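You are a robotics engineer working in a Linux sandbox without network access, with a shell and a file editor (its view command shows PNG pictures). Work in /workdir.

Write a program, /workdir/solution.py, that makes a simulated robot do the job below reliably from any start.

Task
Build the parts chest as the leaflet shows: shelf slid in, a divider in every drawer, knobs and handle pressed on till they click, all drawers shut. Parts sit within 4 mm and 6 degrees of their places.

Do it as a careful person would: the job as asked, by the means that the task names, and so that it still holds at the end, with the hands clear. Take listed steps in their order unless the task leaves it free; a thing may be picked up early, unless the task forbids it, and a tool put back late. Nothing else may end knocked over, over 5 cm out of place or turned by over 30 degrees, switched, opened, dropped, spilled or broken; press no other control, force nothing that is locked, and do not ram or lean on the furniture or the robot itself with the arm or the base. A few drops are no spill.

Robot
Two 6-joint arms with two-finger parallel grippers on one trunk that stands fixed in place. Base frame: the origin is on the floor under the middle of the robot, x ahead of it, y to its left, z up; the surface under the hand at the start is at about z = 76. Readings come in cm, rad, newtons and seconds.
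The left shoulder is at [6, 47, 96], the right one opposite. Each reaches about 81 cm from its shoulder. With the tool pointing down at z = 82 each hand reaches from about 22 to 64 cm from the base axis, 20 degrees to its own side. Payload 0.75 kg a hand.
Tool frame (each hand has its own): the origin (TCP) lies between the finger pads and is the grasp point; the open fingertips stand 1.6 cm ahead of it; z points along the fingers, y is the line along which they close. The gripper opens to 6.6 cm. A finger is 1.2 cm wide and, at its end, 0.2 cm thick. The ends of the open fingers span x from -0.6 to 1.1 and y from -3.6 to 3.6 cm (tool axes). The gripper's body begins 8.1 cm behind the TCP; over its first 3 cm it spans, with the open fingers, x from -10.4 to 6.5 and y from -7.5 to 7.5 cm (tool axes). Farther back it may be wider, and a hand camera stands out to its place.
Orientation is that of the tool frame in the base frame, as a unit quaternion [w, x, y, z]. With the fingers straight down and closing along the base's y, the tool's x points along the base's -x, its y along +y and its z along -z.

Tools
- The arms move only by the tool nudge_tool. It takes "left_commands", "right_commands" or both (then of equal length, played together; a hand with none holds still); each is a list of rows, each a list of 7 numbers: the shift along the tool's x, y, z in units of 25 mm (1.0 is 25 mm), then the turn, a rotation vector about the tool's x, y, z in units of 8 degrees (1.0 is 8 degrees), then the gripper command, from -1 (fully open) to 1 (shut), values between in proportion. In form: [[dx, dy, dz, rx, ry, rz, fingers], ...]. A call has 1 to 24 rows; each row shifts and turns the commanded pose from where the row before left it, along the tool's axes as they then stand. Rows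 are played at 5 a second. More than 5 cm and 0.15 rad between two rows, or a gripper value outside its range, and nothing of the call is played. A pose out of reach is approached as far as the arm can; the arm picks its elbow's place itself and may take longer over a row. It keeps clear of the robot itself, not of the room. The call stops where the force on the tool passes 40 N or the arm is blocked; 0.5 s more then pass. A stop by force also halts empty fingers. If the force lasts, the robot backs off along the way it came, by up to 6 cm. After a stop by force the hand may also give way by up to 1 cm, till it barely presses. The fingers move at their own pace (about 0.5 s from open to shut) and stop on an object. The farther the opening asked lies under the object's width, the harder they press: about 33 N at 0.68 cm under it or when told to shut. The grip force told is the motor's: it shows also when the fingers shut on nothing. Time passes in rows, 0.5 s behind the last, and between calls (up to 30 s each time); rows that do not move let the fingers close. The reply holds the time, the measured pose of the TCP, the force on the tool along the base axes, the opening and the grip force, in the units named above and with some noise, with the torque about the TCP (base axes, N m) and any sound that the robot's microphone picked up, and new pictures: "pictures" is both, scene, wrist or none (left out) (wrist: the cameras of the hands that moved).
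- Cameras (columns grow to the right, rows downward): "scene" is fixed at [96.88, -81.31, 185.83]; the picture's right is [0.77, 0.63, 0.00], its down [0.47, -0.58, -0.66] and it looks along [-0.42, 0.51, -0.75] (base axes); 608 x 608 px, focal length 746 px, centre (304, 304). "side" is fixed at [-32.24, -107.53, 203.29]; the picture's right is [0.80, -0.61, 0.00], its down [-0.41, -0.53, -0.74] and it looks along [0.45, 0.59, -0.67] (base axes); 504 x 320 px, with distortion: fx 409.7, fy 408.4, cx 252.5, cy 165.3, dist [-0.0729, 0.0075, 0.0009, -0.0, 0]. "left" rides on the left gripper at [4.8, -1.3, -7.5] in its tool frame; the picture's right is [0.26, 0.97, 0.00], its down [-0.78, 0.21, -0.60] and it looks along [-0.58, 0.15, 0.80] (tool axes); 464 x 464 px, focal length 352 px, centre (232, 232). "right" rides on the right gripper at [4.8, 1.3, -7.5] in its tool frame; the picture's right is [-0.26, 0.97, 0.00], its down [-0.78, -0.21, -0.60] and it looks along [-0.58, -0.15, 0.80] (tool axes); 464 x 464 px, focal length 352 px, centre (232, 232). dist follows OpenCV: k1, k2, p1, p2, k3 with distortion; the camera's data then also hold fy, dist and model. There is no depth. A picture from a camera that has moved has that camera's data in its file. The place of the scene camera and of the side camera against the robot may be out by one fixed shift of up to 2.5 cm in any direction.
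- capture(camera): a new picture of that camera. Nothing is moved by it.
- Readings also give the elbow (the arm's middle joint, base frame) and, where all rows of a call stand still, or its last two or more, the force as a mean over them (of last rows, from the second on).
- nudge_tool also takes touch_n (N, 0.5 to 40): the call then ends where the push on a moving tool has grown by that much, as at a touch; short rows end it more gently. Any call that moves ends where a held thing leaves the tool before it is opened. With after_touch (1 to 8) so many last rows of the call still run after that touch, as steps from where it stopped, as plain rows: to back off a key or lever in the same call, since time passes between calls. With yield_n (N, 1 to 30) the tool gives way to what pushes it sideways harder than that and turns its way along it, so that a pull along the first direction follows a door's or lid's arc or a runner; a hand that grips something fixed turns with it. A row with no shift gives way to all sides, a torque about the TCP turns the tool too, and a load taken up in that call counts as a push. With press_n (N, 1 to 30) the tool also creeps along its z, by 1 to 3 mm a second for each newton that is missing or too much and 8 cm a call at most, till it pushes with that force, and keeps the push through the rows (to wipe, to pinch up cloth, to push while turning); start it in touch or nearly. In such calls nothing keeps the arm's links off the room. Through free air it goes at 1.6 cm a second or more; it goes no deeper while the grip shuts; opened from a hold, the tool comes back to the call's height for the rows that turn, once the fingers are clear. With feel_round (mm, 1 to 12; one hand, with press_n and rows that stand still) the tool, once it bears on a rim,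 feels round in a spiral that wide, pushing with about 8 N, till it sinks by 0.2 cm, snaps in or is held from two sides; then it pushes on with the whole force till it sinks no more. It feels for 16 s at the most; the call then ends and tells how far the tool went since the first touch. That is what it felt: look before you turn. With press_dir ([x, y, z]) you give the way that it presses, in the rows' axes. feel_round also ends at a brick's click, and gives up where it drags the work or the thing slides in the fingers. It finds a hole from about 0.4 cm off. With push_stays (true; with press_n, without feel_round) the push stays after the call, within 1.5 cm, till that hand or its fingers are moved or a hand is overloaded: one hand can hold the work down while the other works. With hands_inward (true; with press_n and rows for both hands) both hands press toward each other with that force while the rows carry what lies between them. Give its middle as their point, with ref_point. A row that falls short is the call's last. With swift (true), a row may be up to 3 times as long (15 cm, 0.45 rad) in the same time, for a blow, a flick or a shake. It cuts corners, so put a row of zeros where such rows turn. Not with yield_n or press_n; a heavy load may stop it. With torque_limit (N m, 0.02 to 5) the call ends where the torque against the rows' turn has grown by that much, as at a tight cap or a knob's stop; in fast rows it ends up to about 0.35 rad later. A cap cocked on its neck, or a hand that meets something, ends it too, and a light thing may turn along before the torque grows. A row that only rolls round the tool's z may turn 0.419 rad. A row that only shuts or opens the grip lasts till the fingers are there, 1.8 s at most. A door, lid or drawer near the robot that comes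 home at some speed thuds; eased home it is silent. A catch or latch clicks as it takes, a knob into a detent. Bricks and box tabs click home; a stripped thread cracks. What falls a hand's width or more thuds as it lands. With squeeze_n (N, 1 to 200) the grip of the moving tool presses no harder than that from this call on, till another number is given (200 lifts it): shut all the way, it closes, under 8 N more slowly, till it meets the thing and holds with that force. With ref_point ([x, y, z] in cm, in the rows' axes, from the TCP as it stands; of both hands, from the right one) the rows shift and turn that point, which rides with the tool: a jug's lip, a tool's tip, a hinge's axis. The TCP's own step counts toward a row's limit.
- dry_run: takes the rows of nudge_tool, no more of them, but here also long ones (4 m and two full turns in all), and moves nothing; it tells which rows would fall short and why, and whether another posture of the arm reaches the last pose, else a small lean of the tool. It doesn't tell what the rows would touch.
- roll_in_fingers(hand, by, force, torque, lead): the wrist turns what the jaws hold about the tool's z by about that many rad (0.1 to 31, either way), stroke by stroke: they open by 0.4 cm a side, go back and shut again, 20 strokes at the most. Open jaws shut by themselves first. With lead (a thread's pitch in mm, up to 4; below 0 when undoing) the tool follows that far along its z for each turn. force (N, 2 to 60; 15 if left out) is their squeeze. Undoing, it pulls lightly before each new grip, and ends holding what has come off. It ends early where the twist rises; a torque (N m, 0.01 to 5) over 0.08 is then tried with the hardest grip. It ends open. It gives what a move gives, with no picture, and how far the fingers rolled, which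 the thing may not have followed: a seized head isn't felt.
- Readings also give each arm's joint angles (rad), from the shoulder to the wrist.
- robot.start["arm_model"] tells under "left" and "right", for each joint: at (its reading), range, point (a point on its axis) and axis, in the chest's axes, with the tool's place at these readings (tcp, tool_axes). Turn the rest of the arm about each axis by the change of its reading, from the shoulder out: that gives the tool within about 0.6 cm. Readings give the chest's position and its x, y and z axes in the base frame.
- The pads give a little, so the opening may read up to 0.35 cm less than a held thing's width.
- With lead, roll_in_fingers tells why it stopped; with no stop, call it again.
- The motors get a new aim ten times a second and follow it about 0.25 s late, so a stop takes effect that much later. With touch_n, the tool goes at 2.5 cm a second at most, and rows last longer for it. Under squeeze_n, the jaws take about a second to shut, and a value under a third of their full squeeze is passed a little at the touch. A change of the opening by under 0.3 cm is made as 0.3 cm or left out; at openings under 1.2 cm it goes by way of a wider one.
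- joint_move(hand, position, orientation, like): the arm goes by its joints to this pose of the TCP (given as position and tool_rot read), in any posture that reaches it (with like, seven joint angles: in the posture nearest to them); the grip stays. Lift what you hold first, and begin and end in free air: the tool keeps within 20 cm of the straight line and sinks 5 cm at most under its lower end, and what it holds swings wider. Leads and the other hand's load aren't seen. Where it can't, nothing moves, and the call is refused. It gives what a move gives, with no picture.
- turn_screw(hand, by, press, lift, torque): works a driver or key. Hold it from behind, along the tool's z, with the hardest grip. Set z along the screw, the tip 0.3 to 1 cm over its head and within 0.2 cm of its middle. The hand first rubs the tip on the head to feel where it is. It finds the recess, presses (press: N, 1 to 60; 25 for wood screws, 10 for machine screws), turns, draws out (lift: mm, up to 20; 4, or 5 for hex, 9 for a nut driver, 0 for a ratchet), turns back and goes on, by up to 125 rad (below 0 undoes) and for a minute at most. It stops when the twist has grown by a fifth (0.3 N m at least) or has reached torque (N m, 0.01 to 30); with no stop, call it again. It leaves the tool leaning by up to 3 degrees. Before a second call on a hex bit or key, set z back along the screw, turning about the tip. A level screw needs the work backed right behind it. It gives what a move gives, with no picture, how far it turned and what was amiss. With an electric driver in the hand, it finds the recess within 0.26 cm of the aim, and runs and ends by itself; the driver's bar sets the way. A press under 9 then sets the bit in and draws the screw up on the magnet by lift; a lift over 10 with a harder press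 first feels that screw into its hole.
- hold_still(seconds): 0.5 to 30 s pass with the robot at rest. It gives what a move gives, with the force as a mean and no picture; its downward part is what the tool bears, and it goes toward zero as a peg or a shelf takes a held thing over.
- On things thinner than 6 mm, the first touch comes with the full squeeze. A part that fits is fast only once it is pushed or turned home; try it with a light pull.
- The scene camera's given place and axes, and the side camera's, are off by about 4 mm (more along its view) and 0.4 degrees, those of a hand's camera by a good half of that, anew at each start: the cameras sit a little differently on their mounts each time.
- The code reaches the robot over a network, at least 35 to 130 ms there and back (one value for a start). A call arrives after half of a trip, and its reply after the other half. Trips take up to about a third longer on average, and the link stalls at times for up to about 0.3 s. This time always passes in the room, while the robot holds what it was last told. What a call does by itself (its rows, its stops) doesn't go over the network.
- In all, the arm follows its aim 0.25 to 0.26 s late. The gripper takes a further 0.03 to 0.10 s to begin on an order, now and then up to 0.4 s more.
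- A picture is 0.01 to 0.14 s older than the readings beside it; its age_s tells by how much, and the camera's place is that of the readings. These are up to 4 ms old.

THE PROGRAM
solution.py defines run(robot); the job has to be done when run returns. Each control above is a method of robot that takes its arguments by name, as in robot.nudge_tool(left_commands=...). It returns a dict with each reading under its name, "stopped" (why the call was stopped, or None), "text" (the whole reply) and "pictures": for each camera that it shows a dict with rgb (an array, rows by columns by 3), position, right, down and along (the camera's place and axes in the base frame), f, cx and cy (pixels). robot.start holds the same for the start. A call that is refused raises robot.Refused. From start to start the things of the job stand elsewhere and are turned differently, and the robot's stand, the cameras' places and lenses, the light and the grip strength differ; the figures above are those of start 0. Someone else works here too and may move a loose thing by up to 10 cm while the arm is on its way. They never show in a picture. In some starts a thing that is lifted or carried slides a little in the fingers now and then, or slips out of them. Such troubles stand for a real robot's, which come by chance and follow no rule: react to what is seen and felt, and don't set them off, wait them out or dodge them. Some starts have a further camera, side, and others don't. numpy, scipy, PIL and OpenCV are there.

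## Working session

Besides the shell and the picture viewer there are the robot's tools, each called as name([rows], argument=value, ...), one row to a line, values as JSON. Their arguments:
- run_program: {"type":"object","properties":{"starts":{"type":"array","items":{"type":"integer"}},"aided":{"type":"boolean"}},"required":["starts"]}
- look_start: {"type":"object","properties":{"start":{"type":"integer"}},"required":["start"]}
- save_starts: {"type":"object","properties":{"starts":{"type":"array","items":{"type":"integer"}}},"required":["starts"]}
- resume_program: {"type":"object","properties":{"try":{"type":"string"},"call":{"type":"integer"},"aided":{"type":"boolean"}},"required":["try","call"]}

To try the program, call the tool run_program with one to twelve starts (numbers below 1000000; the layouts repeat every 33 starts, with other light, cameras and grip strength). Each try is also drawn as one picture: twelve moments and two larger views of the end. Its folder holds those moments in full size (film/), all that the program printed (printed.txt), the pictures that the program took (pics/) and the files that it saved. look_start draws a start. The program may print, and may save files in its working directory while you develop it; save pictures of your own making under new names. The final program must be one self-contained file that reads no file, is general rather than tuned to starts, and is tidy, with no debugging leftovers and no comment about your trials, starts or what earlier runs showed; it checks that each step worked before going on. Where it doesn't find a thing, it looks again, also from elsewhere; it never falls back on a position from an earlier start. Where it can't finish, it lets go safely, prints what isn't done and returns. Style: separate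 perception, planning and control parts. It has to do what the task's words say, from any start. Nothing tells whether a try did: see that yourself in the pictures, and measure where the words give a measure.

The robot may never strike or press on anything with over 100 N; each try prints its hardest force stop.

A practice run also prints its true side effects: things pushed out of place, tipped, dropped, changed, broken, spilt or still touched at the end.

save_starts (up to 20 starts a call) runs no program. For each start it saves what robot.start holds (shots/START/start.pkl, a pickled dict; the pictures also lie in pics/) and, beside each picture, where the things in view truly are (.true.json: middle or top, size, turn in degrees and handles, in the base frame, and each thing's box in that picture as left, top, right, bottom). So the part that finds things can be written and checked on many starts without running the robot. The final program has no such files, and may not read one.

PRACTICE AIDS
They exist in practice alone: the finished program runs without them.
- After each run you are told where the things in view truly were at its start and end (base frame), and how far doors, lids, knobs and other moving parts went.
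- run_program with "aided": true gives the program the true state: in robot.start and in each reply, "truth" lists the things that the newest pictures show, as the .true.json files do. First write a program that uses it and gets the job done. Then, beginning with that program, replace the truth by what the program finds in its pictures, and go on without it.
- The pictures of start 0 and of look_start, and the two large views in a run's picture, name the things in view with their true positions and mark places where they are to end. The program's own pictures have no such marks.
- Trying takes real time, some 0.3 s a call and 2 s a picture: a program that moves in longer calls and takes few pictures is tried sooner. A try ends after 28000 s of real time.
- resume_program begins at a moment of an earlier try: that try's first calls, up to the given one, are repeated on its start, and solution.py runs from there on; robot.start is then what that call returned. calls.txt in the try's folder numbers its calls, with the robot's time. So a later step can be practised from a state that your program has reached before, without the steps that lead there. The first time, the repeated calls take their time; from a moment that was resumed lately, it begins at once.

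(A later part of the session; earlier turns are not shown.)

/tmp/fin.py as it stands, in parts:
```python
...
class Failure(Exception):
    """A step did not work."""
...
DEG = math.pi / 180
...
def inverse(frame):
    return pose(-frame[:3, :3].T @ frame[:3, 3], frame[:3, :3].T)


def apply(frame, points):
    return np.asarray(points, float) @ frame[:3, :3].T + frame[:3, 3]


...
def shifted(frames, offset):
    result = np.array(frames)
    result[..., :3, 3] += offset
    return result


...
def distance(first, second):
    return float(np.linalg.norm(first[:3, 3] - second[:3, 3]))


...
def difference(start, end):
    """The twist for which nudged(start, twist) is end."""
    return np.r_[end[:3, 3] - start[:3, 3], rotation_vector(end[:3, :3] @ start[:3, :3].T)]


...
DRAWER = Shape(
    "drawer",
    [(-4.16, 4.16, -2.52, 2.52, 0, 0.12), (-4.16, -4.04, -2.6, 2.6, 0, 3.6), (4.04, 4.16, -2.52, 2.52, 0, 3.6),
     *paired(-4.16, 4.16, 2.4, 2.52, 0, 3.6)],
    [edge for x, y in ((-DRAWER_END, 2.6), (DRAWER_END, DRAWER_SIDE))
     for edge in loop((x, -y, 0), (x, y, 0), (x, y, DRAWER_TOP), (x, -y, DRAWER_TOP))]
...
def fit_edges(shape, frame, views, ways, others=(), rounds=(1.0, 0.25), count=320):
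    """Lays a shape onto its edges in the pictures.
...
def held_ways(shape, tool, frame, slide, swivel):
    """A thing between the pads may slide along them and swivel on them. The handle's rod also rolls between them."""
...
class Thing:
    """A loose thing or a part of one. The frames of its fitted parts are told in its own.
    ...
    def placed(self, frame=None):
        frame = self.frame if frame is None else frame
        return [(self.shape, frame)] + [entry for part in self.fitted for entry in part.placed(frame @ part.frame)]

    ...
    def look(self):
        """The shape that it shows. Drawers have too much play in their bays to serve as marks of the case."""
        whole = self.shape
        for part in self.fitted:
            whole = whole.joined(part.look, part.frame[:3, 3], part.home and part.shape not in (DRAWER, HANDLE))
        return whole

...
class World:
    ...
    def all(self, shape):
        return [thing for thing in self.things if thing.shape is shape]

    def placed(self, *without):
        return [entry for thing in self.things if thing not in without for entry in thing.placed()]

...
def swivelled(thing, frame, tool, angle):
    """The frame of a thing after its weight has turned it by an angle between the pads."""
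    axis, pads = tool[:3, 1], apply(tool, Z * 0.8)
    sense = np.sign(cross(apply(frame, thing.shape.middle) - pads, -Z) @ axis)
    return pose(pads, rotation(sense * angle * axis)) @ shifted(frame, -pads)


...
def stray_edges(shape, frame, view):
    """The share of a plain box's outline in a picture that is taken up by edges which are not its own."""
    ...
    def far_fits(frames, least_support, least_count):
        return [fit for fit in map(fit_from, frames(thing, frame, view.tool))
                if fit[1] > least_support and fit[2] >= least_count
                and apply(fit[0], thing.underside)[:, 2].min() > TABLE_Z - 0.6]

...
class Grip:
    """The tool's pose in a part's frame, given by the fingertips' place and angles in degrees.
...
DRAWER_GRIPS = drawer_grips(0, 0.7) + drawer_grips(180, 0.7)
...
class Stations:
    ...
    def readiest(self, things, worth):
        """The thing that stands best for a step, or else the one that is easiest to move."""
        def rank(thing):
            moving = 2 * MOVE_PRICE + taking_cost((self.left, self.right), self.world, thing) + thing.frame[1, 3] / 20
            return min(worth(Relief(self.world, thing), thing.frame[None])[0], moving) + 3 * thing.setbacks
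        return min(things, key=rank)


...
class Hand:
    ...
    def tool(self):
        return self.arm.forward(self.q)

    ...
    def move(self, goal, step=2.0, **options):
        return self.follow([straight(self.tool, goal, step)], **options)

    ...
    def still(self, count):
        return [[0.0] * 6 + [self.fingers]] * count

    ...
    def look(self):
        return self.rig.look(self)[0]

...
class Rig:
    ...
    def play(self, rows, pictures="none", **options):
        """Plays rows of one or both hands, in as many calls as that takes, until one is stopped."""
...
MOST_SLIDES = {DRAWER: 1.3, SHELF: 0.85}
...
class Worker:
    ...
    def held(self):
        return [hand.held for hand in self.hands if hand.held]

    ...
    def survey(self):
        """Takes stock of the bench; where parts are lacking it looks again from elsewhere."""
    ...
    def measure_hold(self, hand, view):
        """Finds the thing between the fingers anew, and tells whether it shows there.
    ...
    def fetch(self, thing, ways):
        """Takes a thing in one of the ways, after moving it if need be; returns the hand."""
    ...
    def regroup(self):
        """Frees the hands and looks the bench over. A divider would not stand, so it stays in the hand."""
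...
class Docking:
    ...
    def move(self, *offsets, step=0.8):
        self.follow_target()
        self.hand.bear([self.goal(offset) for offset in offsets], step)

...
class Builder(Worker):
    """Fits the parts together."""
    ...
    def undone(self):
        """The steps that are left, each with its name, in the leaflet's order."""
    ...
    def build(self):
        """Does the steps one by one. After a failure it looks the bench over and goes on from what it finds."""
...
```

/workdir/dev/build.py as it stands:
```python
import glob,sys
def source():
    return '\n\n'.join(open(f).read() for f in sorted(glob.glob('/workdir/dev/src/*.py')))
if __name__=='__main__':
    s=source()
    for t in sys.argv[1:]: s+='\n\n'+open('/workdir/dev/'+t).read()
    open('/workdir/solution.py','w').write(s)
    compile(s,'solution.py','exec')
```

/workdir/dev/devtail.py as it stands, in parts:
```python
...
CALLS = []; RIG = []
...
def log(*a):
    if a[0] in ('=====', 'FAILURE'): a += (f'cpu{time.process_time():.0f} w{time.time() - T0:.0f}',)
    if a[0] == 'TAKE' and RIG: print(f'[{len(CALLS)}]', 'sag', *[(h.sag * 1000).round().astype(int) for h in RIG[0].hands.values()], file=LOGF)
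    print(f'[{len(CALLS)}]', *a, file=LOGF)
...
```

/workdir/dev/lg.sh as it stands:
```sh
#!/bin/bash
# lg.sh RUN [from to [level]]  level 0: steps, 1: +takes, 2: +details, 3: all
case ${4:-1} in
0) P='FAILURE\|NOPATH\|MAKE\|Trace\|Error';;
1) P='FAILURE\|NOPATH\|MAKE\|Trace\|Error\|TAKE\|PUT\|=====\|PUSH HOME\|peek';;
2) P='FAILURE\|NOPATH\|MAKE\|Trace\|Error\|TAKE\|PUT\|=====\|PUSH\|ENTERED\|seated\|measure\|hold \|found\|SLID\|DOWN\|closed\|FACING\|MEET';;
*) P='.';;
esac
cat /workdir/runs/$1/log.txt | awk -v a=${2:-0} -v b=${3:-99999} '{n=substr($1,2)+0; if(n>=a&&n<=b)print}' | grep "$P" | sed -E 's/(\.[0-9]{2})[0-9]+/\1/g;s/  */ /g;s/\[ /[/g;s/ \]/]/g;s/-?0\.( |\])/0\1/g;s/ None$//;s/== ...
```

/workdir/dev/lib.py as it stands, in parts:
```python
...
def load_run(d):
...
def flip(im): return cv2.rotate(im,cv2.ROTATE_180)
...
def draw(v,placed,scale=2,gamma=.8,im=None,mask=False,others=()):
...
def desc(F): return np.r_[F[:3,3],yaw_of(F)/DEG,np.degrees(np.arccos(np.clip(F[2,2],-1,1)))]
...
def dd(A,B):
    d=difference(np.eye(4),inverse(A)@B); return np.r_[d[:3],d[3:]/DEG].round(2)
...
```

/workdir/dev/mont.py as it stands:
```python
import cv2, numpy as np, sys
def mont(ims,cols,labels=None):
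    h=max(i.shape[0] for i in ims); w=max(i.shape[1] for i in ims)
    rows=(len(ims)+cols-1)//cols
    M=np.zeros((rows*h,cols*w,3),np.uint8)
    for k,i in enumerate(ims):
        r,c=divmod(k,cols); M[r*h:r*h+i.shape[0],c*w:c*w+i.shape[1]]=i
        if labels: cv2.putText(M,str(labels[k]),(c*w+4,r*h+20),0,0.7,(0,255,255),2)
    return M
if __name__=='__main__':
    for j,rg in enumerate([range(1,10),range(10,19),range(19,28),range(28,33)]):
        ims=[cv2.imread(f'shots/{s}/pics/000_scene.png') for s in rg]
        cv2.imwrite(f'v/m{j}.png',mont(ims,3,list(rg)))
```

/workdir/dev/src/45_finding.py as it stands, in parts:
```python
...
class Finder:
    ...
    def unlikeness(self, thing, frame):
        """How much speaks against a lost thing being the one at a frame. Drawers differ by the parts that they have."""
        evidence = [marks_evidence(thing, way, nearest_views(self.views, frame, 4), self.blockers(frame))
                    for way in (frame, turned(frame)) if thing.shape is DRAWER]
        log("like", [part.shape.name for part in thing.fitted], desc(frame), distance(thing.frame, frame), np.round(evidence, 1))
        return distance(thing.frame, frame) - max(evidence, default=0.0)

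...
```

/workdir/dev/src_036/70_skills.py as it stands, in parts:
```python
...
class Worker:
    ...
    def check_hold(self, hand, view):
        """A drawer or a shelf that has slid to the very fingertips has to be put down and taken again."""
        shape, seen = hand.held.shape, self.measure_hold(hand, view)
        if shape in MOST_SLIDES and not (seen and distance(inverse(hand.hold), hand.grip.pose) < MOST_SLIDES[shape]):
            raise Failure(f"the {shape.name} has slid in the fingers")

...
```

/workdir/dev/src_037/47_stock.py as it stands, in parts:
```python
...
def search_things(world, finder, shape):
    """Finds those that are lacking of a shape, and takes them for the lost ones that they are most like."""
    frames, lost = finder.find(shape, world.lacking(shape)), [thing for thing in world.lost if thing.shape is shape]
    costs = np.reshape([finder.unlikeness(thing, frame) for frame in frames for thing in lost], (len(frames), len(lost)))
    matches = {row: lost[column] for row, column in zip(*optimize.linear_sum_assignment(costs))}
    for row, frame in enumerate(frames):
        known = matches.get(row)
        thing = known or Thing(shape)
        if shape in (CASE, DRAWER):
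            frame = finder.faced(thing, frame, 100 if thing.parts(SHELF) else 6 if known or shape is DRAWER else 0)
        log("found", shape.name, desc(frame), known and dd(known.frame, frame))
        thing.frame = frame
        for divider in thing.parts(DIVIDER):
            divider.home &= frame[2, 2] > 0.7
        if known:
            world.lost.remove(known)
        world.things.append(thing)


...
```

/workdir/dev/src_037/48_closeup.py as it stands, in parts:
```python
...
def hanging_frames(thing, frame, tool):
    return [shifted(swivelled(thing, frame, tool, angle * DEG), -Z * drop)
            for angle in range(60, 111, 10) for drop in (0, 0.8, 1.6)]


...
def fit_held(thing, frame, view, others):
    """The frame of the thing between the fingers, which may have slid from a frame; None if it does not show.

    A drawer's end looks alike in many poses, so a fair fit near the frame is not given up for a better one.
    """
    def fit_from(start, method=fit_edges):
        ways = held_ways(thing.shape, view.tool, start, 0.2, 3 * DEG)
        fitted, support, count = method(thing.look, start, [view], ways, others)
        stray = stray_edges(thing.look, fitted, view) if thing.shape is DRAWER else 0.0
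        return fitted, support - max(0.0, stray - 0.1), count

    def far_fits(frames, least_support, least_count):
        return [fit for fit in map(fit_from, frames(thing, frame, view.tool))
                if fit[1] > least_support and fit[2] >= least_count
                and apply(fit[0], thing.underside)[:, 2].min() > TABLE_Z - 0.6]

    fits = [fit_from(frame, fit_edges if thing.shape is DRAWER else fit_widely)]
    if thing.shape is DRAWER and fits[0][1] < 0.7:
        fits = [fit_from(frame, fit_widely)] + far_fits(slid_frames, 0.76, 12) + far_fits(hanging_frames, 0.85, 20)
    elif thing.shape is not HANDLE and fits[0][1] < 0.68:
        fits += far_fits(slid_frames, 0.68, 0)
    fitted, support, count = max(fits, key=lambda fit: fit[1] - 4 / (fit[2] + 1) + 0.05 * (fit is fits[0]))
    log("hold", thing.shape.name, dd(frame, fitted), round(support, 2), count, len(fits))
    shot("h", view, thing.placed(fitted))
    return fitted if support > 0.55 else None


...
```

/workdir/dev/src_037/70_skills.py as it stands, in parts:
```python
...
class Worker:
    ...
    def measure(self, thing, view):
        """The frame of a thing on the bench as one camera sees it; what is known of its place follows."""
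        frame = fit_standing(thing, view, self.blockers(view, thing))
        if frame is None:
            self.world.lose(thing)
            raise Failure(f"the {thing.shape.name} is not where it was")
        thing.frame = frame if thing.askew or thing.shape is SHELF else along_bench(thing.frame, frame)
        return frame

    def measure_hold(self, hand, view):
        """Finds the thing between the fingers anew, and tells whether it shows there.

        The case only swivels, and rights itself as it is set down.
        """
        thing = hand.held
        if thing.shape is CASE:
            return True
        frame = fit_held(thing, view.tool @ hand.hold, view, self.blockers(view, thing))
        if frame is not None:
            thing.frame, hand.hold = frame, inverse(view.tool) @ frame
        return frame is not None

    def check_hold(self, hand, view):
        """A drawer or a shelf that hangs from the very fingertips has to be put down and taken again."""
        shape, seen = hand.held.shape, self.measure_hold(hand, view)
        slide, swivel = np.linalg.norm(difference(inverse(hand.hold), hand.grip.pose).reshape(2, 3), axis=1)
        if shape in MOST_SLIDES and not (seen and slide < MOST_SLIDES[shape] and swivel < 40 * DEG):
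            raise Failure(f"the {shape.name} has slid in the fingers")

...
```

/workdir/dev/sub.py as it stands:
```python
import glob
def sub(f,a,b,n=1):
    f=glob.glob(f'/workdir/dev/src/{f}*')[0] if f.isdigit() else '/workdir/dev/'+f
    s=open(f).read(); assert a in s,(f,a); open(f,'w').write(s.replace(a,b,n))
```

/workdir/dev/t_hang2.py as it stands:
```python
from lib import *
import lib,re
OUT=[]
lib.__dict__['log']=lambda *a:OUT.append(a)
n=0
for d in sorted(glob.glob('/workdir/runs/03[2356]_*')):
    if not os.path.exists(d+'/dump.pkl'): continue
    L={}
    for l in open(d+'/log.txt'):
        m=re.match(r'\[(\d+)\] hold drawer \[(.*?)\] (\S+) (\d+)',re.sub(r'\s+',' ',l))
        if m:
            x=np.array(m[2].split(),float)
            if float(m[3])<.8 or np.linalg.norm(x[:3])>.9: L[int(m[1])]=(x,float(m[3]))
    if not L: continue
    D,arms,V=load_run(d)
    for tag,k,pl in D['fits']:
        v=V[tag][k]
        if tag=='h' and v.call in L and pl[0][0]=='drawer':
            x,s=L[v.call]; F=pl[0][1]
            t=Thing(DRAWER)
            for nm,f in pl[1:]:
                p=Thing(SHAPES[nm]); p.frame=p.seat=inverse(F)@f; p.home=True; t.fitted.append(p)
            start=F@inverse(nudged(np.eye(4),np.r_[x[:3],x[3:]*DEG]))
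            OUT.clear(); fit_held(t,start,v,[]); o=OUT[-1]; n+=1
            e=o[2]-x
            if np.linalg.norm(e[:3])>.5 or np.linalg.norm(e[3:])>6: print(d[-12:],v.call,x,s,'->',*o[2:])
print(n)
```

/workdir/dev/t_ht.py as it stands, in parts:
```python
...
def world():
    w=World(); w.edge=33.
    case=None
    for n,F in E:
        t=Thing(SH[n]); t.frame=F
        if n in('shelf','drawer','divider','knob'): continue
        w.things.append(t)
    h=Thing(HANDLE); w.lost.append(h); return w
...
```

View /workdir/v/a.png

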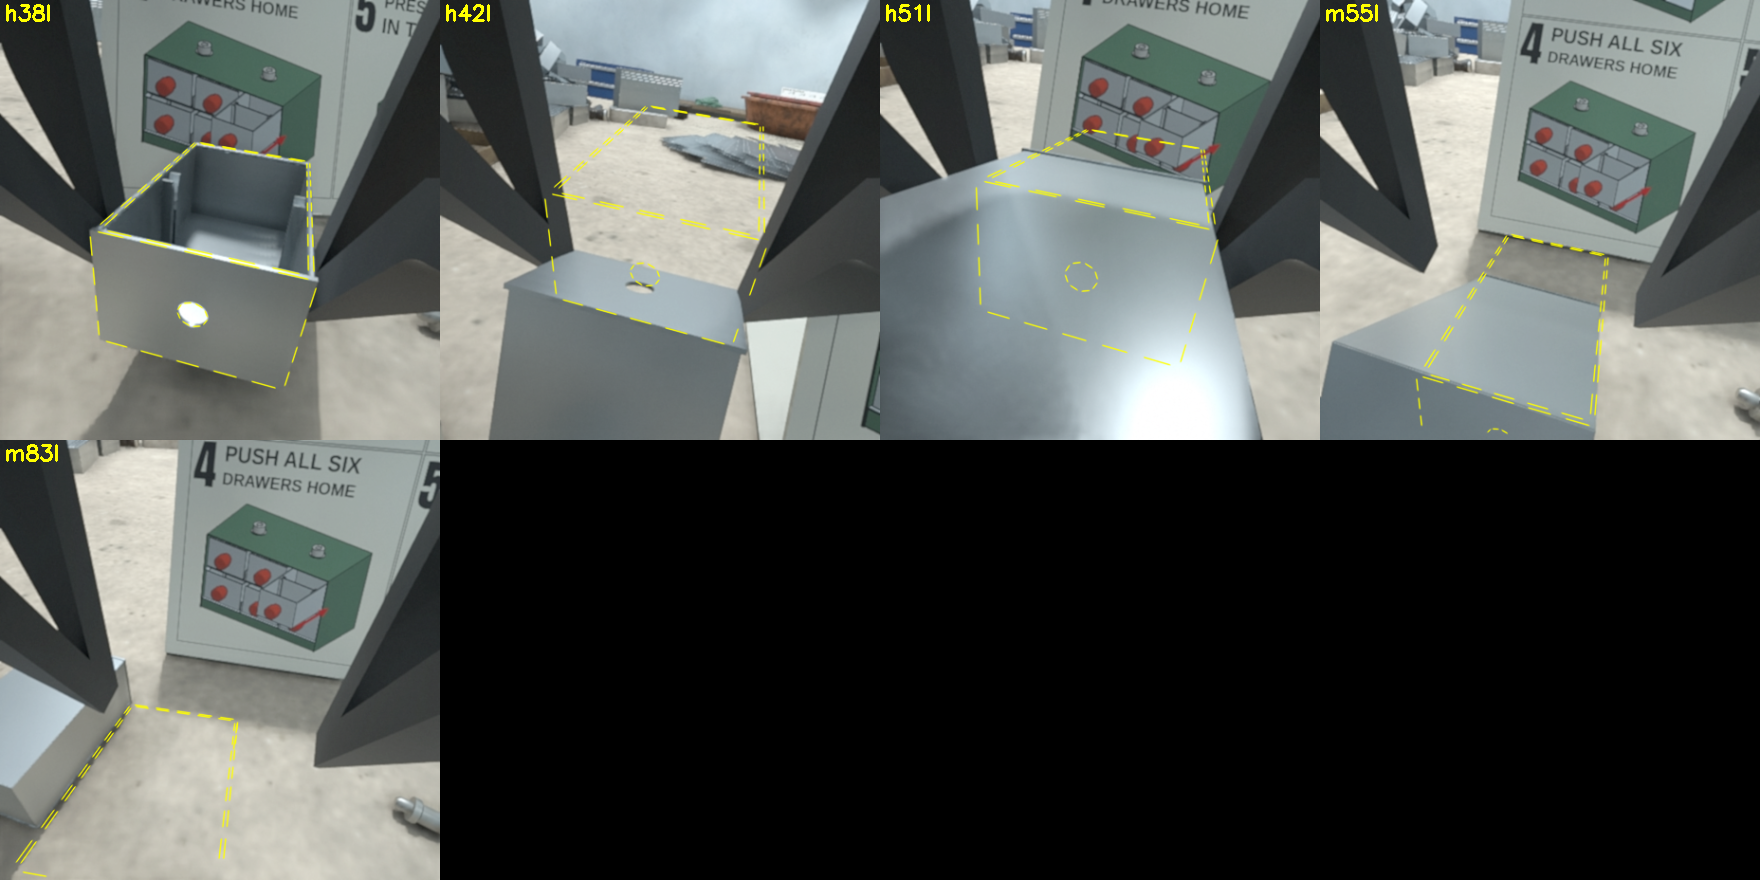

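```bash
cd /workdir/dev; cat > t_hang4.py <<'EOF'
from lib import *
G0=Grip((-2.6,0,1.4),0,25,5.1,6.2)
D,arms,V=load_run('/workdir/runs/037_start439')
t=Thing(DRAWER); ims=[]
for v in V['h']:
    if v.call in (42,51):
        frame=v.tool@inverse(G0.pose); print(v.call,desc(frame)); res=[]
        for a in range(50,181,10):
          for drop in (0,.8,1.6,2.4):
            st=shifted(swivelled(t,frame,v.tool,a*DEG),-Z*drop)
            f,s,c=fit_edges(t.look,st,[v],held_ways(DRAWER,v.tool,st,.2,3*DEG),[])
            res.append((s,stray_edges(t.look,f,v),c,a,drop,apply(f,t.underside)[:,2].min(),f))
        res.sort(key=lambda r:-(r[0]-4/(r[2]+1)))
        for r in res[:5]: print('  ',np.round(r[:6],2),dd(frame,r[6]))
        ims.append(flip(draw(v,t.placed(res[0][6]),1)))
cv2.imwrite('../v/a.png',mont(ims,2))
EOF
python3 t_hang4.py; W=190 ./lg.sh 037_start439 1330 1390 2 | grep "SIGHT\|ENTER\|PUSH\|skew\|FAIL" | head -40;  W=190 ./lg.sh 037_start440 1190 1272 2 | grep "MEET\|SIGHT\|ENTER\|PUSH\|skew\|FAIL" | head -30
```

```text
42 [70.1  33.84 82.71 -0.6   6.35]
   [  0.82   0.    30.   100.     2.4   75.76] [ -6.54   0.12  -1.33   0.82 110.2    0.59]
   [ 0.64  0.05 52.   50.    0.   78.93] [-1.82  0.02 -0.89  0.53 46.56 -0.03]
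   [  0.68   0.03  32.   130.     2.4   76.08] [ -6.2   -0.09  -0.46  -1.46 127.78  -0.35]
   [  0.65   0.04  31.   120.     2.4   76.22] [ -6.33   0.07  -0.35   0.8  127.76  -0.11]
   [  0.63   0.04  33.   120.     1.6   76.48] [ -6.81  -0.05  -0.01  -0.96 127.45  -0.03]
51 [59.58 22.02 77.67 -0.55  0.24]
   [  0.56   0.    36.   110.     0.    73.35] [ -5.84  -0.06   1.01  -0.66 116.09   0.17]
   [  0.65   0.01  17.   180.     0.    78.64] [  -5.21   -0.15    4.84    1.95 -176.66   -0.82]
   [  0.5    0.    16.   150.     0.    75.28] [ -6.12   0.03   2.88  -0.29 148.12  -0.05]
   [  0.46   0.    16.   160.     0.    76.18] [ -5.79  -0.03   3.37  -0.26 159.44   0.18]
   [  0.43   0.    17.   170.     0.    77.12] [ -5.73  -0.05   3.87  -0.54 167.87   0.34]
1337 ENTERED 0.21 of 0.6 [-0.21 -0.21]
1351 ENTERED 0.18 of 0.6 [0.08 -0.14]
1363 ENTERED 0.04 of 0.6 [0.07 -0.27]
1374 ENTERED 0.09 of 0.6 [0.29 -0.12]
1388 ENTERED 0.1 of 0.6 [-0.25 -0.13]
1389 FAILURE the knob does not go in fit_knob>attempts cpu129 w1471
1200 ENTERED 0.11 of 0.6 [0.12 0.04]
1212 ENTERED 0.15 of 0.6 [-0.03 0.04]
1229 ENTERED 0.16 of 0.6 [-0.05 0.02]
1243 ENTERED 0.24 of 0.6 [-0.01 -0.01]
1256 ENTERED -0.16 of 0.6 [0.25 0.19]
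1270 ENTERED 0.21 of 0.6 [-0.21 0.02]
1271 FAILURE the knob does not go in fit_knob>attempts cpu93 w1283
```

```bash
cd /workdir/dev; cat > t_att.py <<'EOF'
import re,glob,collections,sys
import numpy as np
for b in sys.argv[1:]:
    C=collections.Counter(); E=[]; R=[]
    for f in sorted(glob.glob(f'/workdir/runs/{b}_*/log.txt')):
        n=None;last=None
        for l in open(f):
            if '=====' in l or 'FAILURE' in l:
                if n: C[n]+=1
                n=0 if 'fitting a knob' in l else None
            m=re.search(r'SIGHT knob lead \[(.*?)\].*ERR \[(.*?)\]',l)
            if m: last=(np.array(m[1].split(),float),np.array(m[2].split(),float))
            if n is not None and 'ENTERED' in l:
                n+=1
                if n==1 and prev is not None: E.append(prev[1])
            if m: prev,_=(last if last[0][0]<-0.95 else prev),0
    E=np.array(E); E=E[np.abs(E).max(1)<1.5]
    print(b,sorted(C.items()),E.mean(0).round(2),E.std(0).round(2))
EOF
python3 t_att.py 032 033 035 036 037;  W=190 ./lg.sh 037_start440 1150 1245 3 | grep "MEET\|SIGHT\|ENTER\|PUSH\|skew\|FAIL\|hold" | head -50
```

```text
032 [(1, 33), (2, 18), (3, 8), (4, 3), (5, 3), (9, 3)] [-0.07  0.    0.03] [0.18 0.07 0.12]
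033 [(1, 36), (2, 16), (3, 11), (4, 5), (5, 2), (6, 1), (8, 1), (9, 1)] [-0.01 -0.07  0.02] [0.2  0.11 0.11]
035 [(1, 36), (2, 20), (3, 10), (4, 2), (5, 2), (9, 2)] [-0.02 -0.01 -0.  ] [0.15 0.1  0.1 ]
036 [(1, 45), (2, 15), (3, 12), (4, 3), (5, 1), (6, 1), (7, 1), (8, 1), (9, 2)] [-0.07  0.01  0.04] [0.2  0.1  0.12]
037 [(1, 32), (2, 28), (3, 8), (4, 1), (5, 2), (6, 1), (9, 2)] [-0.02 -0.03  0.02] [0.13 0.07 0.11]
1152 SIGHT knob lead [-1.76 0.01 0.04] rot [0.14 -0.29 0.16] ERR [-20.4 4.51 2.99]
1158 SIGHT knob lead [-0.64 -0.05 0.02] rot [-0.2 0.32 -0.02] ERR [-19.28 4.47 2.96]
1158 ENTERED 0.16 of 0.6 [-0.05 0.02]
1158 skew [-0.06 0.03 0.02]
1160 SIGHT knob lead [-2.05 -0.02 0.19] rot [-0.15 0.09 -0.26] ERR [-20.64 4.46 3.1]
1165 SIGHT knob lead [-1.54 0.02 0] rot [-0.13 0.08 0.1] ERR [-20.13 4.5 2.92]
1170 SIGHT knob lead [-0.57 -0.07 -0.15] rot [-0.2 0.27 -0.07] ERR [-19.15 4.39 2.67]
1170 ENTERED 0.23 of 0.6 [-0.07 -0.15]
1170 skew [-0.19 0.11 0.08]
1172 SIGHT knob lead [-1.95 -0.11 0] rot [0.15 0.03 0.04] ERR [-20.4 4.26 2.78]
1179 SIGHT knob lead [-1.61 -0.04 0.16] rot [-0.51 0.12 0] ERR [-20.05 4.35 2.93]
1187 SIGHT knob lead [-0.85 0.09 -0.26] rot [0.52 0.36 -0.53] ERR [-19.34 4.44 2.54]
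1187 ENTERED -0.05 of 0.6 [0.09 -0.26]
1187 skew [-0.04 0.02 0.02]
1189 SIGHT knob lead [-1.98 0.01 -0.6] rot [0.46 -0.03 -0.43] ERR [-20.61 4.44 2.26]
1197 SIGHT knob lead [-1.53 0.17 -0.1] rot [0.16 0.02 0.17] ERR [-20.16 4.58 2.77]
1200 SIGHT knob lead [-0.69 0.12 0.04] rot [-0.12 0.58 -0.04] ERR [-19.33 4.5 2.83]
1200 ENTERED 0.11 of 0.6 [0.12 0.04]
1200 skew [-0.05 0.03 0.02]
1202 SIGHT knob lead [-1.79 0.11 0.12] rot [0 -0.39 -0.28] ERR [-20.42 4.46 2.89]
1205 SIGHT knob lead [-1.67 -0.1 0.03] rot [-0.24 0.09 0.01] ERR [-20.31 4.23 2.82]
1212 SIGHT knob lead [-0.65 -0.03 0.04] rot [-0.28 -0.3 0.04] ERR [-19.3 4.3 2.81]
1212 ENTERED 0.15 of 0.6 [-0.03 0.04]
1212 skew [-0.09 0.05 0.04]
1214 SIGHT knob lead [-1.78 0.03 0] rot [0.35 0.03 0.2] ERR [-20.33 4.43 2.74]
1221 SIGHT knob lead [-1.53 0.03 0] rot [0.29 -0.09 0.11] ERR [-20.13 4.33 2.77]
1229 SIGHT knob lead [-0.64 -0.05 0.02] rot [-0.29 -0.23 -0.19] ERR [-19.24 4.24 2.79]
1229 ENTERED 0.16 of 0.6 [-0.05 0.02]
1229 skew [-0.15 0.09 0.06]
1231 SIGHT knob lead [-1.83 -0.07 -0.21] rot [0 0.04 -0.22] ERR [-20.37 4.2 2.53]
1234 SIGHT knob lead [-1.69 0.03 -0.1] rot [0.35 0.15 -0.05] ERR [-20.23 4.3 2.65]
1243 SIGHT knob lead [-0.56 -0.01 -0.01] rot [-0.18 -0.22 -0.08] ERR [-19.1 4.25 2.73]
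1243 ENTERED 0.24 of 0.6 [-0.01 -0.01]
1243 skew [-0.29 0.17 0.12]
1245 SIGHT knob lead [-2. -0.11 -0.09] rot [0.16 -0.03 -0.13] ERR [-20.35 4.16 2.57]
```

```bash
cd /workdir/dev; cat > ed.py <<'EOF'
from sub import sub
sub('48','for angle in range(60, 111, 10) for drop in (0, 0.8, 1.6)]','for angle in range(60, 121, 10) for drop in (0, 0.8, 1.6, 2.4)]')
sub('48','far_fits(hanging_frames, 0.85, 20)','far_fits(hanging_frames, 0.79, 20)')
sub('70','''        if frame is not None:
            thing.frame, hand.hold = frame, inverse(view.tool) @ frame
        return frame is not None
''','''        if frame is None:
            return False
        swivel = np.linalg.norm(difference(view.tool @ hand.hold, frame)[3:])
        thing.frame, hand.hold = frame, inverse(view.tool) @ frame
        if swivel > 40 * DEG:
            raise Failure(f"the {thing.shape.name} has swung round in the fingers")
        return True
''')
sub('70','''        """A drawer or a shelf that hangs from the very fingertips has to be put down and taken again."""
        shape, seen = hand.held.shape, self.measure_hold(hand, view)
        slide, swivel = np.linalg.norm(difference(inverse(hand.hold), hand.grip.pose).reshape(2, 3), axis=1)
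        if shape in MOST_SLIDES and not (seen and slide < MOST_SLIDES[shape] and swivel < 40 * DEG):
''','''        """A drawer or a shelf that has slid to the very fingertips has to be put down and taken again."""
        shape, seen = hand.held.shape, self.measure_hold(hand, view)
        if shape in MOST_SLIDES and not (seen and distance(inverse(hand.hold), hand.grip.pose) < MOST_SLIDES[shape]):
''')
sub('47','''    costs = np.reshape([finder.unlikeness(thing, frame) for frame in frames for thing in lost], (len(frames), len(lost)))
    matches = {row: lost[column] for row, column in zip(*optimize.linear_sum_assignment(costs))}
''','''    costs = np.array([[finder.unlikeness(thing, frame) for thing in lost] for frame in frames], ndmin=2)
    matches = {row: lost[column] for row, column in zip(*optimize.linear_sum_assignment(costs))}
''')
EOF
python3 ed.py; sed -i "s/03\[2356\]_\*/03[23567]_*/" t_hang2.py; python3 t_hang2.py | grep -v "start414\|275 963\|276 336\|311 740\|315 1139\|318 247"; python3 -c "
import numpy as np
from scipy import optimize
for c in ([],[[],[]],[[1,2]]): print(optimize.linear_sum_assignment(np.array(c,ndmin=2)))"; cat e11.py; W=190 ./lg.sh 037_start437 1690 1748 2 | grep -v "confirm\|faced\|sighting\|trust" | head -50;  W=190 ./lg.sh 037_start445 90 175 2 | grep -v "confirm\|faced\|sighting\|trust" | head -50
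```

```text
032_start283 486 [-0.06 -0.03  0.01 -0.03  1.04  0.45] 0.78 -> [ 0.14  0.06  0.03  1.06 -6.39 -0.22] 0.7 32 1
035_start417 265 [-1.06  0.05 -0.97 -0.53 13.31  0.5 ] 0.8 -> [-0.02  0.    0.01 -0.36  0.28  0.42] 0.7 59 1
035_start423 504 [ 0.19 -0.9  -0.61 -2.85 -0.37  0.56] 0.85 -> [-0.   -0.37  0.07 -2.97 -0.05  0.23] 0.75 19 1
036_start429 1006 [  1.1    0.15  -1.87   5.32 -16.49   0.52] 0.75 -> [-0.39 -0.17 -0.3   0.71 -6.91  1.  ] 0.39 61 1
036_start429 1162 [  0.89  -0.04  -0.8    0.36 -12.97   0.22] 0.88 -> [ 0.21 -0.11 -0.21 -0.23 -3.5   1.37] 0.74 81 1
036_start430 302 [-1.16  0.07 -1.   -1.34 15.09  0.87] 0.8 -> [ 0.02  0.04  0.05 -0.2   0.25  0.39] 0.75 61 1
036_start432 493 [ 0.01  0.44  0.05  3.7   0.12 -1.33] 0.78 -> [ 0.   -0.27 -0.03 -2.11 -0.38  0.66] 0.84 30 1
036_start432 1123 [  1.48   0.09  -1.94   2.14 -18.7   -0.37] 0.73 -> [  5.53   0.1   -2.     0.61 -93.95  -1.29] 0.92 24 3
036_start432 1548 [  0.8   -0.06  -0.8   -0.08 -11.54   0.25] 0.82 -> [ 0.12 -0.12 -0.03 -0.19 -0.16  1.09] 0.79 81 1
036_start435 197 [-0.83  0.04 -0.63  0.01 -3.11 -2.06] 0.94 -> [-0.06  0.06 -0.02  0.17 -0.02 -0.75] 0.85 76 1
037_start439 42 [ 0.89 -0.12  1.12  0.28 -5.55 -0.99] 0.45 -> [ -6.55   0.11  -1.21   0.88 110.23   1.12] 0.92 30 2
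525
(array([], dtype=int64), array([], dtype=int64))
(array([], dtype=int64), array([], dtype=int64))
(array([0]), array([0]))
def experiment(rig):
    b = Builder(rig)
    try: b.build(); b.let_go()
    finally:
        pickle.dump([(s.name, F) for s, F in b.world.placed()], open('end.pkl', 'wb'))
        n = open('log.txt').read().count('FAILURE')
        print(len(CALLS), 'calls', n, 'failures; left', len(b.undone()))
1702 ENTERED -0.1 of 0.5 [0.18 -0.14 0.15 -0.14]
1703 FEEL ['the left tool went since the first touch: [-0.37, 0.2, -0.65]', 'stopped in row 2 (left hand): it sank and bears again, or is held from two sides; the commanded pose is now the m
1704 ENTERED 0.36 of 0.5 [0.05 0.04 -0.09 0.05]
1705 PUSH 6 [47.93 -2.4 88.63] [0.3, -0.4, 8.5] []
1706 PUSH 13 [47.97 -2.41 88.57] [-3.4, 4.4, 17.8] []
1707 PUSH 0 [48. -2.44 88.71] [0.8, -3.3, 0.5] []
1710 = pushing a handle home cpu156 w1762
1710 PUSH HOME handle right 0 0 -35 2.48
1712 measure case [50.89 0.59 76.03 -19.36 0.52] [0.03 -0.02 0.01 -0.09 0.05 0.53] 0.83 21
1712 seated handle [0.06 0.13 0.7 0 0 -0.31] 0.86 70
1717 PUSH 6 [50.23 -0.12 91.42] [-2.8, -1.7, 6.4] []
1718 PUSH 13 [50.26 -0.14 91.38] [-7.1, -6.6, 17.2] []
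1719 PUSH 20 [50.36 -0.16 91.35] [-0.2, -2.0, 25.9] []
1720 PUSH 26 [50.38 -0.16 91.33] [-9.6, -7.0, 31.4] []
1721 PUSH 31 [50.38 -0.15 91.3] [-6.8, -6.4, 37.2] []
1722 PUSH 36 [50.34 0.09 91.77] [2.1, 4.1, 2.2] ['stopped in row 1 (right hand): the force on the tool passed its limit at 40 N (the readings are from after the stop); the commanded pose is 
1723 PUSH 0 [50.34 0.07 91.74] [3.1, 3.0, 1.0] []
1724 PUSH HOME handle right 0 0 -35 2.49
1725 measure case [51. 0.6 75.98 -18.59 0.51] [0.1 0.05 -0.04 -0.08 0.04 0.77] 0.79 21
1725 seated handle [0.13 -0.02 0.17 0 -0.01 -1.4] 0.9 68
1733 PUSH 6 [50.48 0.17 91.12] [-6.0, -4.2, 8.5] []
1734 PUSH 13 [50.51 0.18 91.1] [-2.4, -0.3, 18.5] []
1735 PUSH 20 [50.51 0.16 90.99] [-0.1, 0.4, 27.7] ['heard: snap']
1736 PUSH 0 [50.45 0.14 91.07] [-3.7, -3.0, 1.9] []
1737 = checking that the drawers are shut cpu157 w1784
1737 = pushing a drawer home cpu157 w1784
1737 PUSH HOME drawer left 0 36 0.0 0.85
1740 measure case [50.97 0.91 76.04 -20.5 0.35] [-0.13 0.28 0.02 0.22 -0.26 -1.91] 0.91 110
1740 seated drawer [-0.15 -0.18 0.07 0 0 -0.81] 0.89 77 [-0.07 -0.08 0.04]
1740 = pushing a drawer home cpu158 w1787
1740 PUSH HOME drawer left 0 36 0.0 0.20
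1741 measure case [50.92 0.87 76.07 -20.57 0.13] [-0.03 -0.05 0.05 0.33 -0.07 -0.07] 0.81 127
1741 seated drawer [-0.12 0.02 0.05 0 0 -0.22] 0.89 70 [-0.03 0.09 0.04]
1741 = pushing a drawer home cpu158 w1789
1741 PUSH HOME drawer left 0 36 0.0 0.86
1742 measure case [50.9 0.83 76.08 -20.64 0.24] [-0.01 -0.04 0.06 0.21 -0.07 -0.08] 0.95 89
1742 seated drawer [-0.17 0.08 0.04 0 0 0.2] 0.86 70 [-0.06 0.14 0.04]
1742 = pushing a drawer home cpu159 w1790
1742 PUSH HOME drawer left 0 36 0.0 0.02
1743 measure case [50.98 0.83 75.99 -20.76 0.27] [0.08 0.02 -0.03 0.27 -0.21 -0.12] 0.93 108
1743 seated drawer [-0.11 -0.1 0.15 0 0 -0.42] 0.88 70 [0.03 -0.05 0.09]
1743 = pushing a drawer home cpu159 w1791
1743 PUSH HOME drawer left 0 36 0.0 0.02
1744 measure case [50.91 0.84 76.06 -20.98 0.32] [-0.07 -0.02 0.04 0.27 -0.27 -0.22] 0.91 112
1744 seated drawer [-0.1 -0.08 0.14 0 0 0.8] 0.9 67 [-0.06 -0.13 0.09]
1744 = pushing a drawer home cpu159 w1792
1744 PUSH HOME drawer left 0 36 0.0 0.40
1745 measure case [50.89 0.82 76.04 -20.94 0.2] [-0.01 -0.02 0.02 0.26 -0.09 0.04] 0.94 85
1745 seated drawer [-0.11 -0.12 0.14 0 0 -0.2] 0.9 68 [0.01 -0.04 0.09]
90 SLID [-3.71 0.28 0.08] -2.79
126 = pushing a shelf home cpu24 w224
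126 PUSH HOME shelf right 0 36 0.0 0.79
127 measure case [55.78 -0.25 75.97 9.18 0.11] [0.14 -0.03 0 0.01 0.24 -0.01] 0.98 104
127 seated shelf [-3.18 0.01 0.06 0 0 0.28] 0.25 52 [-10.93 -1.23 -4.18]
127 PUSH HOME shelf right 0 45 0.0 1.52
128 measure case [55.77 -0.25 76. 9.18 0.1] [-0.01 0 0.03 0.09 0.15 0.01] 0.9 96
128 seated shelf [-1.96 0.09 0.11 0 0 -0.44] 0.47 54 [-10.93 -1.23 -4.18]
128 PUSH HOME shelf right 0 36 0.0 2.11
129 measure case [55.79 -0.26 75.99 9.04 0.15] [0.01 -0.01 0.02 0.01 0.15 -0.14] 0.95 109
129 seated shelf [-2.36 0.16 -0.07 0 0 -1.11] 0.26 58 [-10.93 -1.23 -4.18]
129 FAILURE the shelf does not go home push_home cpu25 w229
152 found shelf [45.07 -3.09 77.18 13.66 9.27] [-7.36 -1.11 -4.23 9.26 -1.4 4.75]
163 = fitting a shelf cpu32 w300
163 TAKE shelf right [-2.7 -2.79 0.48] 0 25 0 [45.08 -3.12 77.18 13.63 9.27]
166 measure shelf [45.08 -3.11 77.34 13.75 8.93] [0.01 0.04 0.15 -0.12 1.85 -0.17] 0.93 46
168 measure shelf [45.08 -3.14 77.3 13.72 8.96] [-0.01 -0.04 -0.03 0.03 0.06 -0.04] 0.91 43
171 closed 0.12
174 hold shelf [0.02 0 0.04 0.11 -0.57 0.06] 0.79 24 1
```

```bash
cd /workdir/dev; cat > e12.py <<'EOF'
class Enough(BaseException): pass
def experiment(rig):
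    b = Builder(rig); play = rig.play
    def limited(*a, **k):
        if len(CALLS) > 135: raise Enough()
        return play(*a, **k)
    rig.play = limited
    try: b.build()
    except Enough: pass
    print(len(CALLS), 'calls')
EOF
python3 build.py devtail.py e12.py
```

```text
(no output)
```

run_program(starts=[439], aided=true)

```text
start 439: the program ran to its end; ended at 318 s after 136 calls; force stops 0; side effects: chest shelf is still touched; picture: runs/038_start439/film.png
truly, at the start (base frame, cm): chest case middle [54.4, -2.6, 81.3], turned 105.0 degrees; ribbed shelf middle [64.4, -34.2, 78.1], turned 110.0 degrees; small steel drawer middle [44.5, 42.4, 77.8], turned -101.0 degrees; drawer divider middle [52.0, -17.0, 78.4], turned -90.0 degrees; small steel drawer middle [45.8, 30.8, 77.8], turned -81.0 degrees; drawer divider middle [52.0, -20.2, 78.4], turned -90.0 degrees; small steel drawer middle [46.8, 23.1, 77.8], turned -94.0 degrees; drawer divider middle [52.0, -23.4, 78.4], turned -90.0 degrees; small steel drawer middle [63.5, 43.2, 77.8], turned -111.0 degrees; drawer divider middle [52.0, -26.6, 78.4], turned -90.0 degrees; small steel drawer middle [58.0, 34.0, 77.8], turned -79.0 degrees; drawer divider middle [52.0, -29.8, 78.4], turned -90.0 degrees; small steel drawer middle [59.7, 21.9, 77.8], turned -109.0 degrees; drawer divider middle [52.0, -33.0, 78.4], turned -90.0 degrees; red knob middle [37.3, -31.5, 76.8], turned -146.0 degrees; red knob middle [44.6, 13.5, 76.9], turned -20.0 degrees
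truly, at the end (base frame, cm): chest case middle [52.2, -2.3, 81.3], turned -109.0 degrees; ribbed shelf middle [43.5, 0.3, 82.4], turned 71.0 degrees; small steel drawer middle [44.5, 42.4, 77.8], turned -101.0 degrees; drawer divider middle [52.0, -17.0, 78.4], turned -90.0 degrees; small steel drawer middle [45.8, 30.8, 77.8], turned -81.0 degrees; drawer divider middle [52.0, -20.2, 78.4], turned -90.0 degrees; small steel drawer middle [46.8, 23.1, 77.8], turned -94.0 degrees; drawer divider middle [52.0, -23.4, 78.4], turned -90.0 degrees; small steel drawer middle [63.5, 43.2, 77.8], turned -111.0 degrees; drawer divider middle [52.0, -26.6, 78.4], turned -90.0 degrees; small steel drawer middle [58.0, 34.0, 77.8], turned -79.0 degrees; drawer divider middle [52.0, -29.8, 78.4], turned -90.0 degrees; small steel drawer middle [59.7, 21.9, 77.8], turned -109.0 degrees; drawer divider middle [52.0, -33.0, 78.4], turned -90.0 degrees; red knob middle [37.3, -31.5, 76.8], turned -146.0 degrees; red knob middle [44.6, 13.5, 76.9], turned -20.0 degrees
136 calls
```

```bash
cd /workdir/dev; cat > e12.py <<'EOF'
class Enough(BaseException): pass
def experiment(rig):
    b = Builder(rig); play = rig.play
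    def limited(*a, **k):
        if len(CALLS) > 190: raise Enough()
        return play(*a, **k)
    rig.play = limited
    try:
        b.survey()
        ways = [(b.left.arm, DRAWER_GRIPS[0], 0.0)]
        d = b.stations.readiest(b.world.all(DRAWER), functools.partial(readiness, ways))
        h = b.fetch(d, ways)
        h.move(shifted(h.tool, 8 * Z))
        for f in (4, 2.5, 1.5, 1):
            rig.play({h: h.still(6)}, squeeze_n=f); rig.play({h: h.still(3)}, squeeze_n=200)
            try: b.measure_hold(h, h.look())
            except Failure as e:
                log("FAILURE", e); break
        b.regroup()
        while b.undone()[0][0].startswith('setting'):
            log('=====', b.undone()[0][0]); b.undone()[0][1]()
    except Enough: pass
    print(len(CALLS), 'calls')
EOF
python3 build.py devtail.py e12.py
```

```text
(no output)
```

run_program(starts=[5,12], aided=true)

```text
start 5: the program ran to its end; ended at 223 s after 78 calls; force stops 0; side effects: none; picture: runs/039_start5/film.png
truly, at the start (base frame, cm): chest case middle [54.6, -6.0, 81.3], turned -91.0 degrees; ribbed shelf middle [69.1, -32.5, 77.9], turned 59.0 degrees; small steel drawer middle [41.6, 28.9, 77.8], turned -92.0 degrees; drawer divider middle [52.3, -25.1, 78.4], turned -90.0 degrees; small steel drawer middle [47.6, 21.2, 77.8], turned -82.0 degrees; drawer divider middle [52.3, -28.3, 78.4], turned -90.0 degrees; small steel drawer middle [48.0, 13.4, 77.8], turned -84.0 degrees; drawer divider middle [52.3, -31.5, 78.4], turned -90.0 degrees; small steel drawer middle [62.5, 30.8, 77.8], turned -93.0 degrees; drawer divider middle [52.4, -34.7, 78.4], turned -90.0 degrees; small steel drawer middle [58.4, 21.4, 77.8], turned -92.0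 degrees; drawer divider middle [52.4, -37.9, 78.4], turned -90.0 degrees; small steel drawer middle [59.3, 11.0, 77.8], turned -80.0 degrees; drawer divider middle [52.4, -41.1, 78.4], turned -90.0 degrees; red knob middle [51.1, 7.7, 76.9], turned 102.0 degrees; red knob middle [69.8, -48.9, 76.8], turned 134.0 degrees
truly, at the end (base frame, cm): chest case middle [54.6, -6.0, 81.3], turned -91.0 degrees; ribbed shelf middle [69.1, -32.5, 77.9], turned 59.0 degrees; small steel drawer middle [41.6, 28.9, 77.8], turned -92.0 degrees; drawer divider middle [52.3, -25.1, 78.4], turned -90.0 degrees; small steel drawer middle [47.6, 21.2, 77.8], turned -82.0 degrees; drawer divider middle [52.3, -28.3, 78.4], turned -90.0 degrees; small steel drawer middle [44.4, 11.9, 77.8], turned -60.0 degrees; drawer divider middle [52.3, -31.5, 78.4], turned -90.0 degrees; small steel drawer middle [62.5, 30.8, 77.8], turned -93.0 degrees; drawer divider middle [52.4, -34.7, 78.4], turned -90.0 degrees; small steel drawer middle [58.4, 21.4, 77.8], turned -92.0 degrees; drawer divider middle [52.4, -37.9, 78.4], turned -90.0 degrees; small steel drawer middle [59.3, 11.0, 77.8], turned -80.0 degrees; drawer divider middle [52.4, -41.1, 78.4], turned -90.0 degrees; red knob middle [51.1, 7.7, 76.9], turned 102.0 degrees; red knob middle [69.8, -48.9, 76.8], turned 134.0 degrees
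78 calls

start 12: the program ran to its end; ended at 232 s after 78 calls; force stops 0; side effects: none; picture: runs/039_start12/film.png
truly, at the start (base frame, cm): chest case middle [53.9, -5.8, 81.3], turned -123.0 degrees; ribbed shelf middle [64.4, -42.1, 78.3], turned 89.0 degrees; small steel drawer middle [47.1, 28.8, 77.8], turned -92.0 degrees; drawer divider middle [53.0, -26.8, 78.4], turned -88.0 degrees; small steel drawer middle [47.2, 21.4, 77.8], turned -91.0 degrees; drawer divider middle [53.1, -30.0, 78.4], turned -88.0 degrees; small steel drawer middle [46.5, 9.7, 77.8], turned -72.0 degrees; drawer divider middle [53.2, -33.2, 78.4], turned -88.0 degrees; small steel drawer middle [66.7, 33.1, 77.8], turned -77.0 degrees; drawer divider middle [53.3, -36.4, 78.4], turned -88.0 degrees; small steel drawer middle [58.9, 20.6, 77.8], turned -92.0 degrees; drawer divider middle [53.4, -39.6, 78.4], turned -88.0 degrees; small steel drawer middle [58.8, 13.1, 77.8], turned -88.0 degrees; drawer divider middle [53.5, -42.8, 78.4], turned -88.0 degrees; red knob middle [36.4, -45.5, 76.8], turned 109.0 degrees; red knob middle [46.6, -50.8, 76.8], turned 89.0 degrees
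truly, at the end (base frame, cm): chest case middle [53.9, -5.8, 81.3], turned -123.0 degrees; ribbed shelf middle [64.4, -42.1, 78.3], turned 89.0 degrees; small steel drawer middle [47.1, 28.8, 77.8], turned -92.0 degrees; drawer divider middle [53.0, -26.8, 78.4], turned -88.0 degrees; small steel drawer middle [47.2, 21.4, 77.8], turned -91.0 degrees; drawer divider middle [53.1, -30.0, 78.4], turned -88.0 degrees; small steel drawer middle [55.5, 34.6, 77.8], turned -149.0 degrees; drawer divider middle [53.2, -33.2, 78.4], turned -88.0 degrees; small steel drawer middle [66.7, 33.1, 77.8], turned -77.0 degrees; drawer divider middle [53.3, -36.4, 78.4], turned -88.0 degrees; small steel drawer middle [58.9, 20.6, 77.8], turned -92.0 degrees; drawer divider middle [53.4, -39.6, 78.4], turned -88.0 degrees; small steel drawer middle [58.8, 13.1, 77.8], turned -88.0 degrees; drawer divider middle [53.5, -42.8, 78.4], turned -88.0 degrees; red knob middle [36.4, -45.5, 76.8], turned 109.0 degrees; red knob middle [46.6, -50.8, 76.8], turned 89.0 degrees
78 calls
```

```bash
cd /workdir/dev; for s in 5 12; do W=170 ./lg.sh 039_start$s 22 80 2 | grep -v "confirm\|faced\|sighting\|trust"; done
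```

```text
22 TAKE drawer left [-2.6 0 1.4] 0 25 0.0 [47.54 13.46 76. 5.95 0]
23 measure drawer [47.59 13.45 76.1 6.06 0.18] [0.05 -0.02 0.1 0.03 -0.18 0.11] 0.95 73
25 measure drawer [47.59 13.47 76.08 6.14 0.13] [0 0.02 0.08 0.02 -0.13 0.08] 0.97 73
30 closed 5.08
33 hold drawer [0 0.01 0.02 -0.05 0.04 0.52] 0.84 73 1
37 hold drawer [0.01 -0.01 -0.01 -0.1 0.06 -0.01] 0.83 73 1
40 hold drawer [0 0 0 0.02 0.01 -0.01] 0.82 73 1
43 hold drawer [0 0 0 0 0.01 0.01] 0.84 73 1
46 hold drawer [0 0 0 -0.02 0.02 0] 0.84 73 1
48 PUT drawer [43.9 12. 76. 30 0]
51 hold drawer [0.01 -0.01 -0.01 -0.01 -0.06 -0.08] 0.86 73 1
55 measure drawer [43.97 12.01 76.05 30.11 0.07] [0.01 0.03 0.05 0.02 0.06 0.07] 0.99 70
22 TAKE drawer left [-2.6 0 1.4] 0 25 0.0 [46.61 9.4 76. 16.94 0]
23 measure drawer [46.63 9.27 76.18 17.52 0.02] [-0.02 -0.13 0.18 0.02 -0.01 0.58] 0.97 70
25 measure drawer [46.64 9.29 76.15 17.58 0.07] [0.01 0.02 0.15 0.05 -0.04 0.06] 0.98 73
28 closed 5.1
31 hold drawer [0.12 0 0.01 0.11 0.06 0.51] 0.88 73 1
35 hold drawer [0.02 0 -0.01 0.01 -0.05 0.07] 0.86 73 1
38 hold drawer [0 0 0 -0.04 0.02 -0.03] 0.84 73 1
41 hold drawer [0 0 0 -0.02 0 0] 0.86 73 1
44 hold drawer [0 0 0 -0.01 0.01 -0.01] 0.86 73 1
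46 PUT drawer [55.9 34. 76. -60 0]
51 hold drawer [-0.08 -0.02 -0.1 -0.17 1.21 -0.21] 0.87 73 1
55 measure drawer [56.06 34.08 76.04 -59.26 0.13] [-0.02 -0.03 0.04 0.04 0.12 0.37] 1.0 70
```

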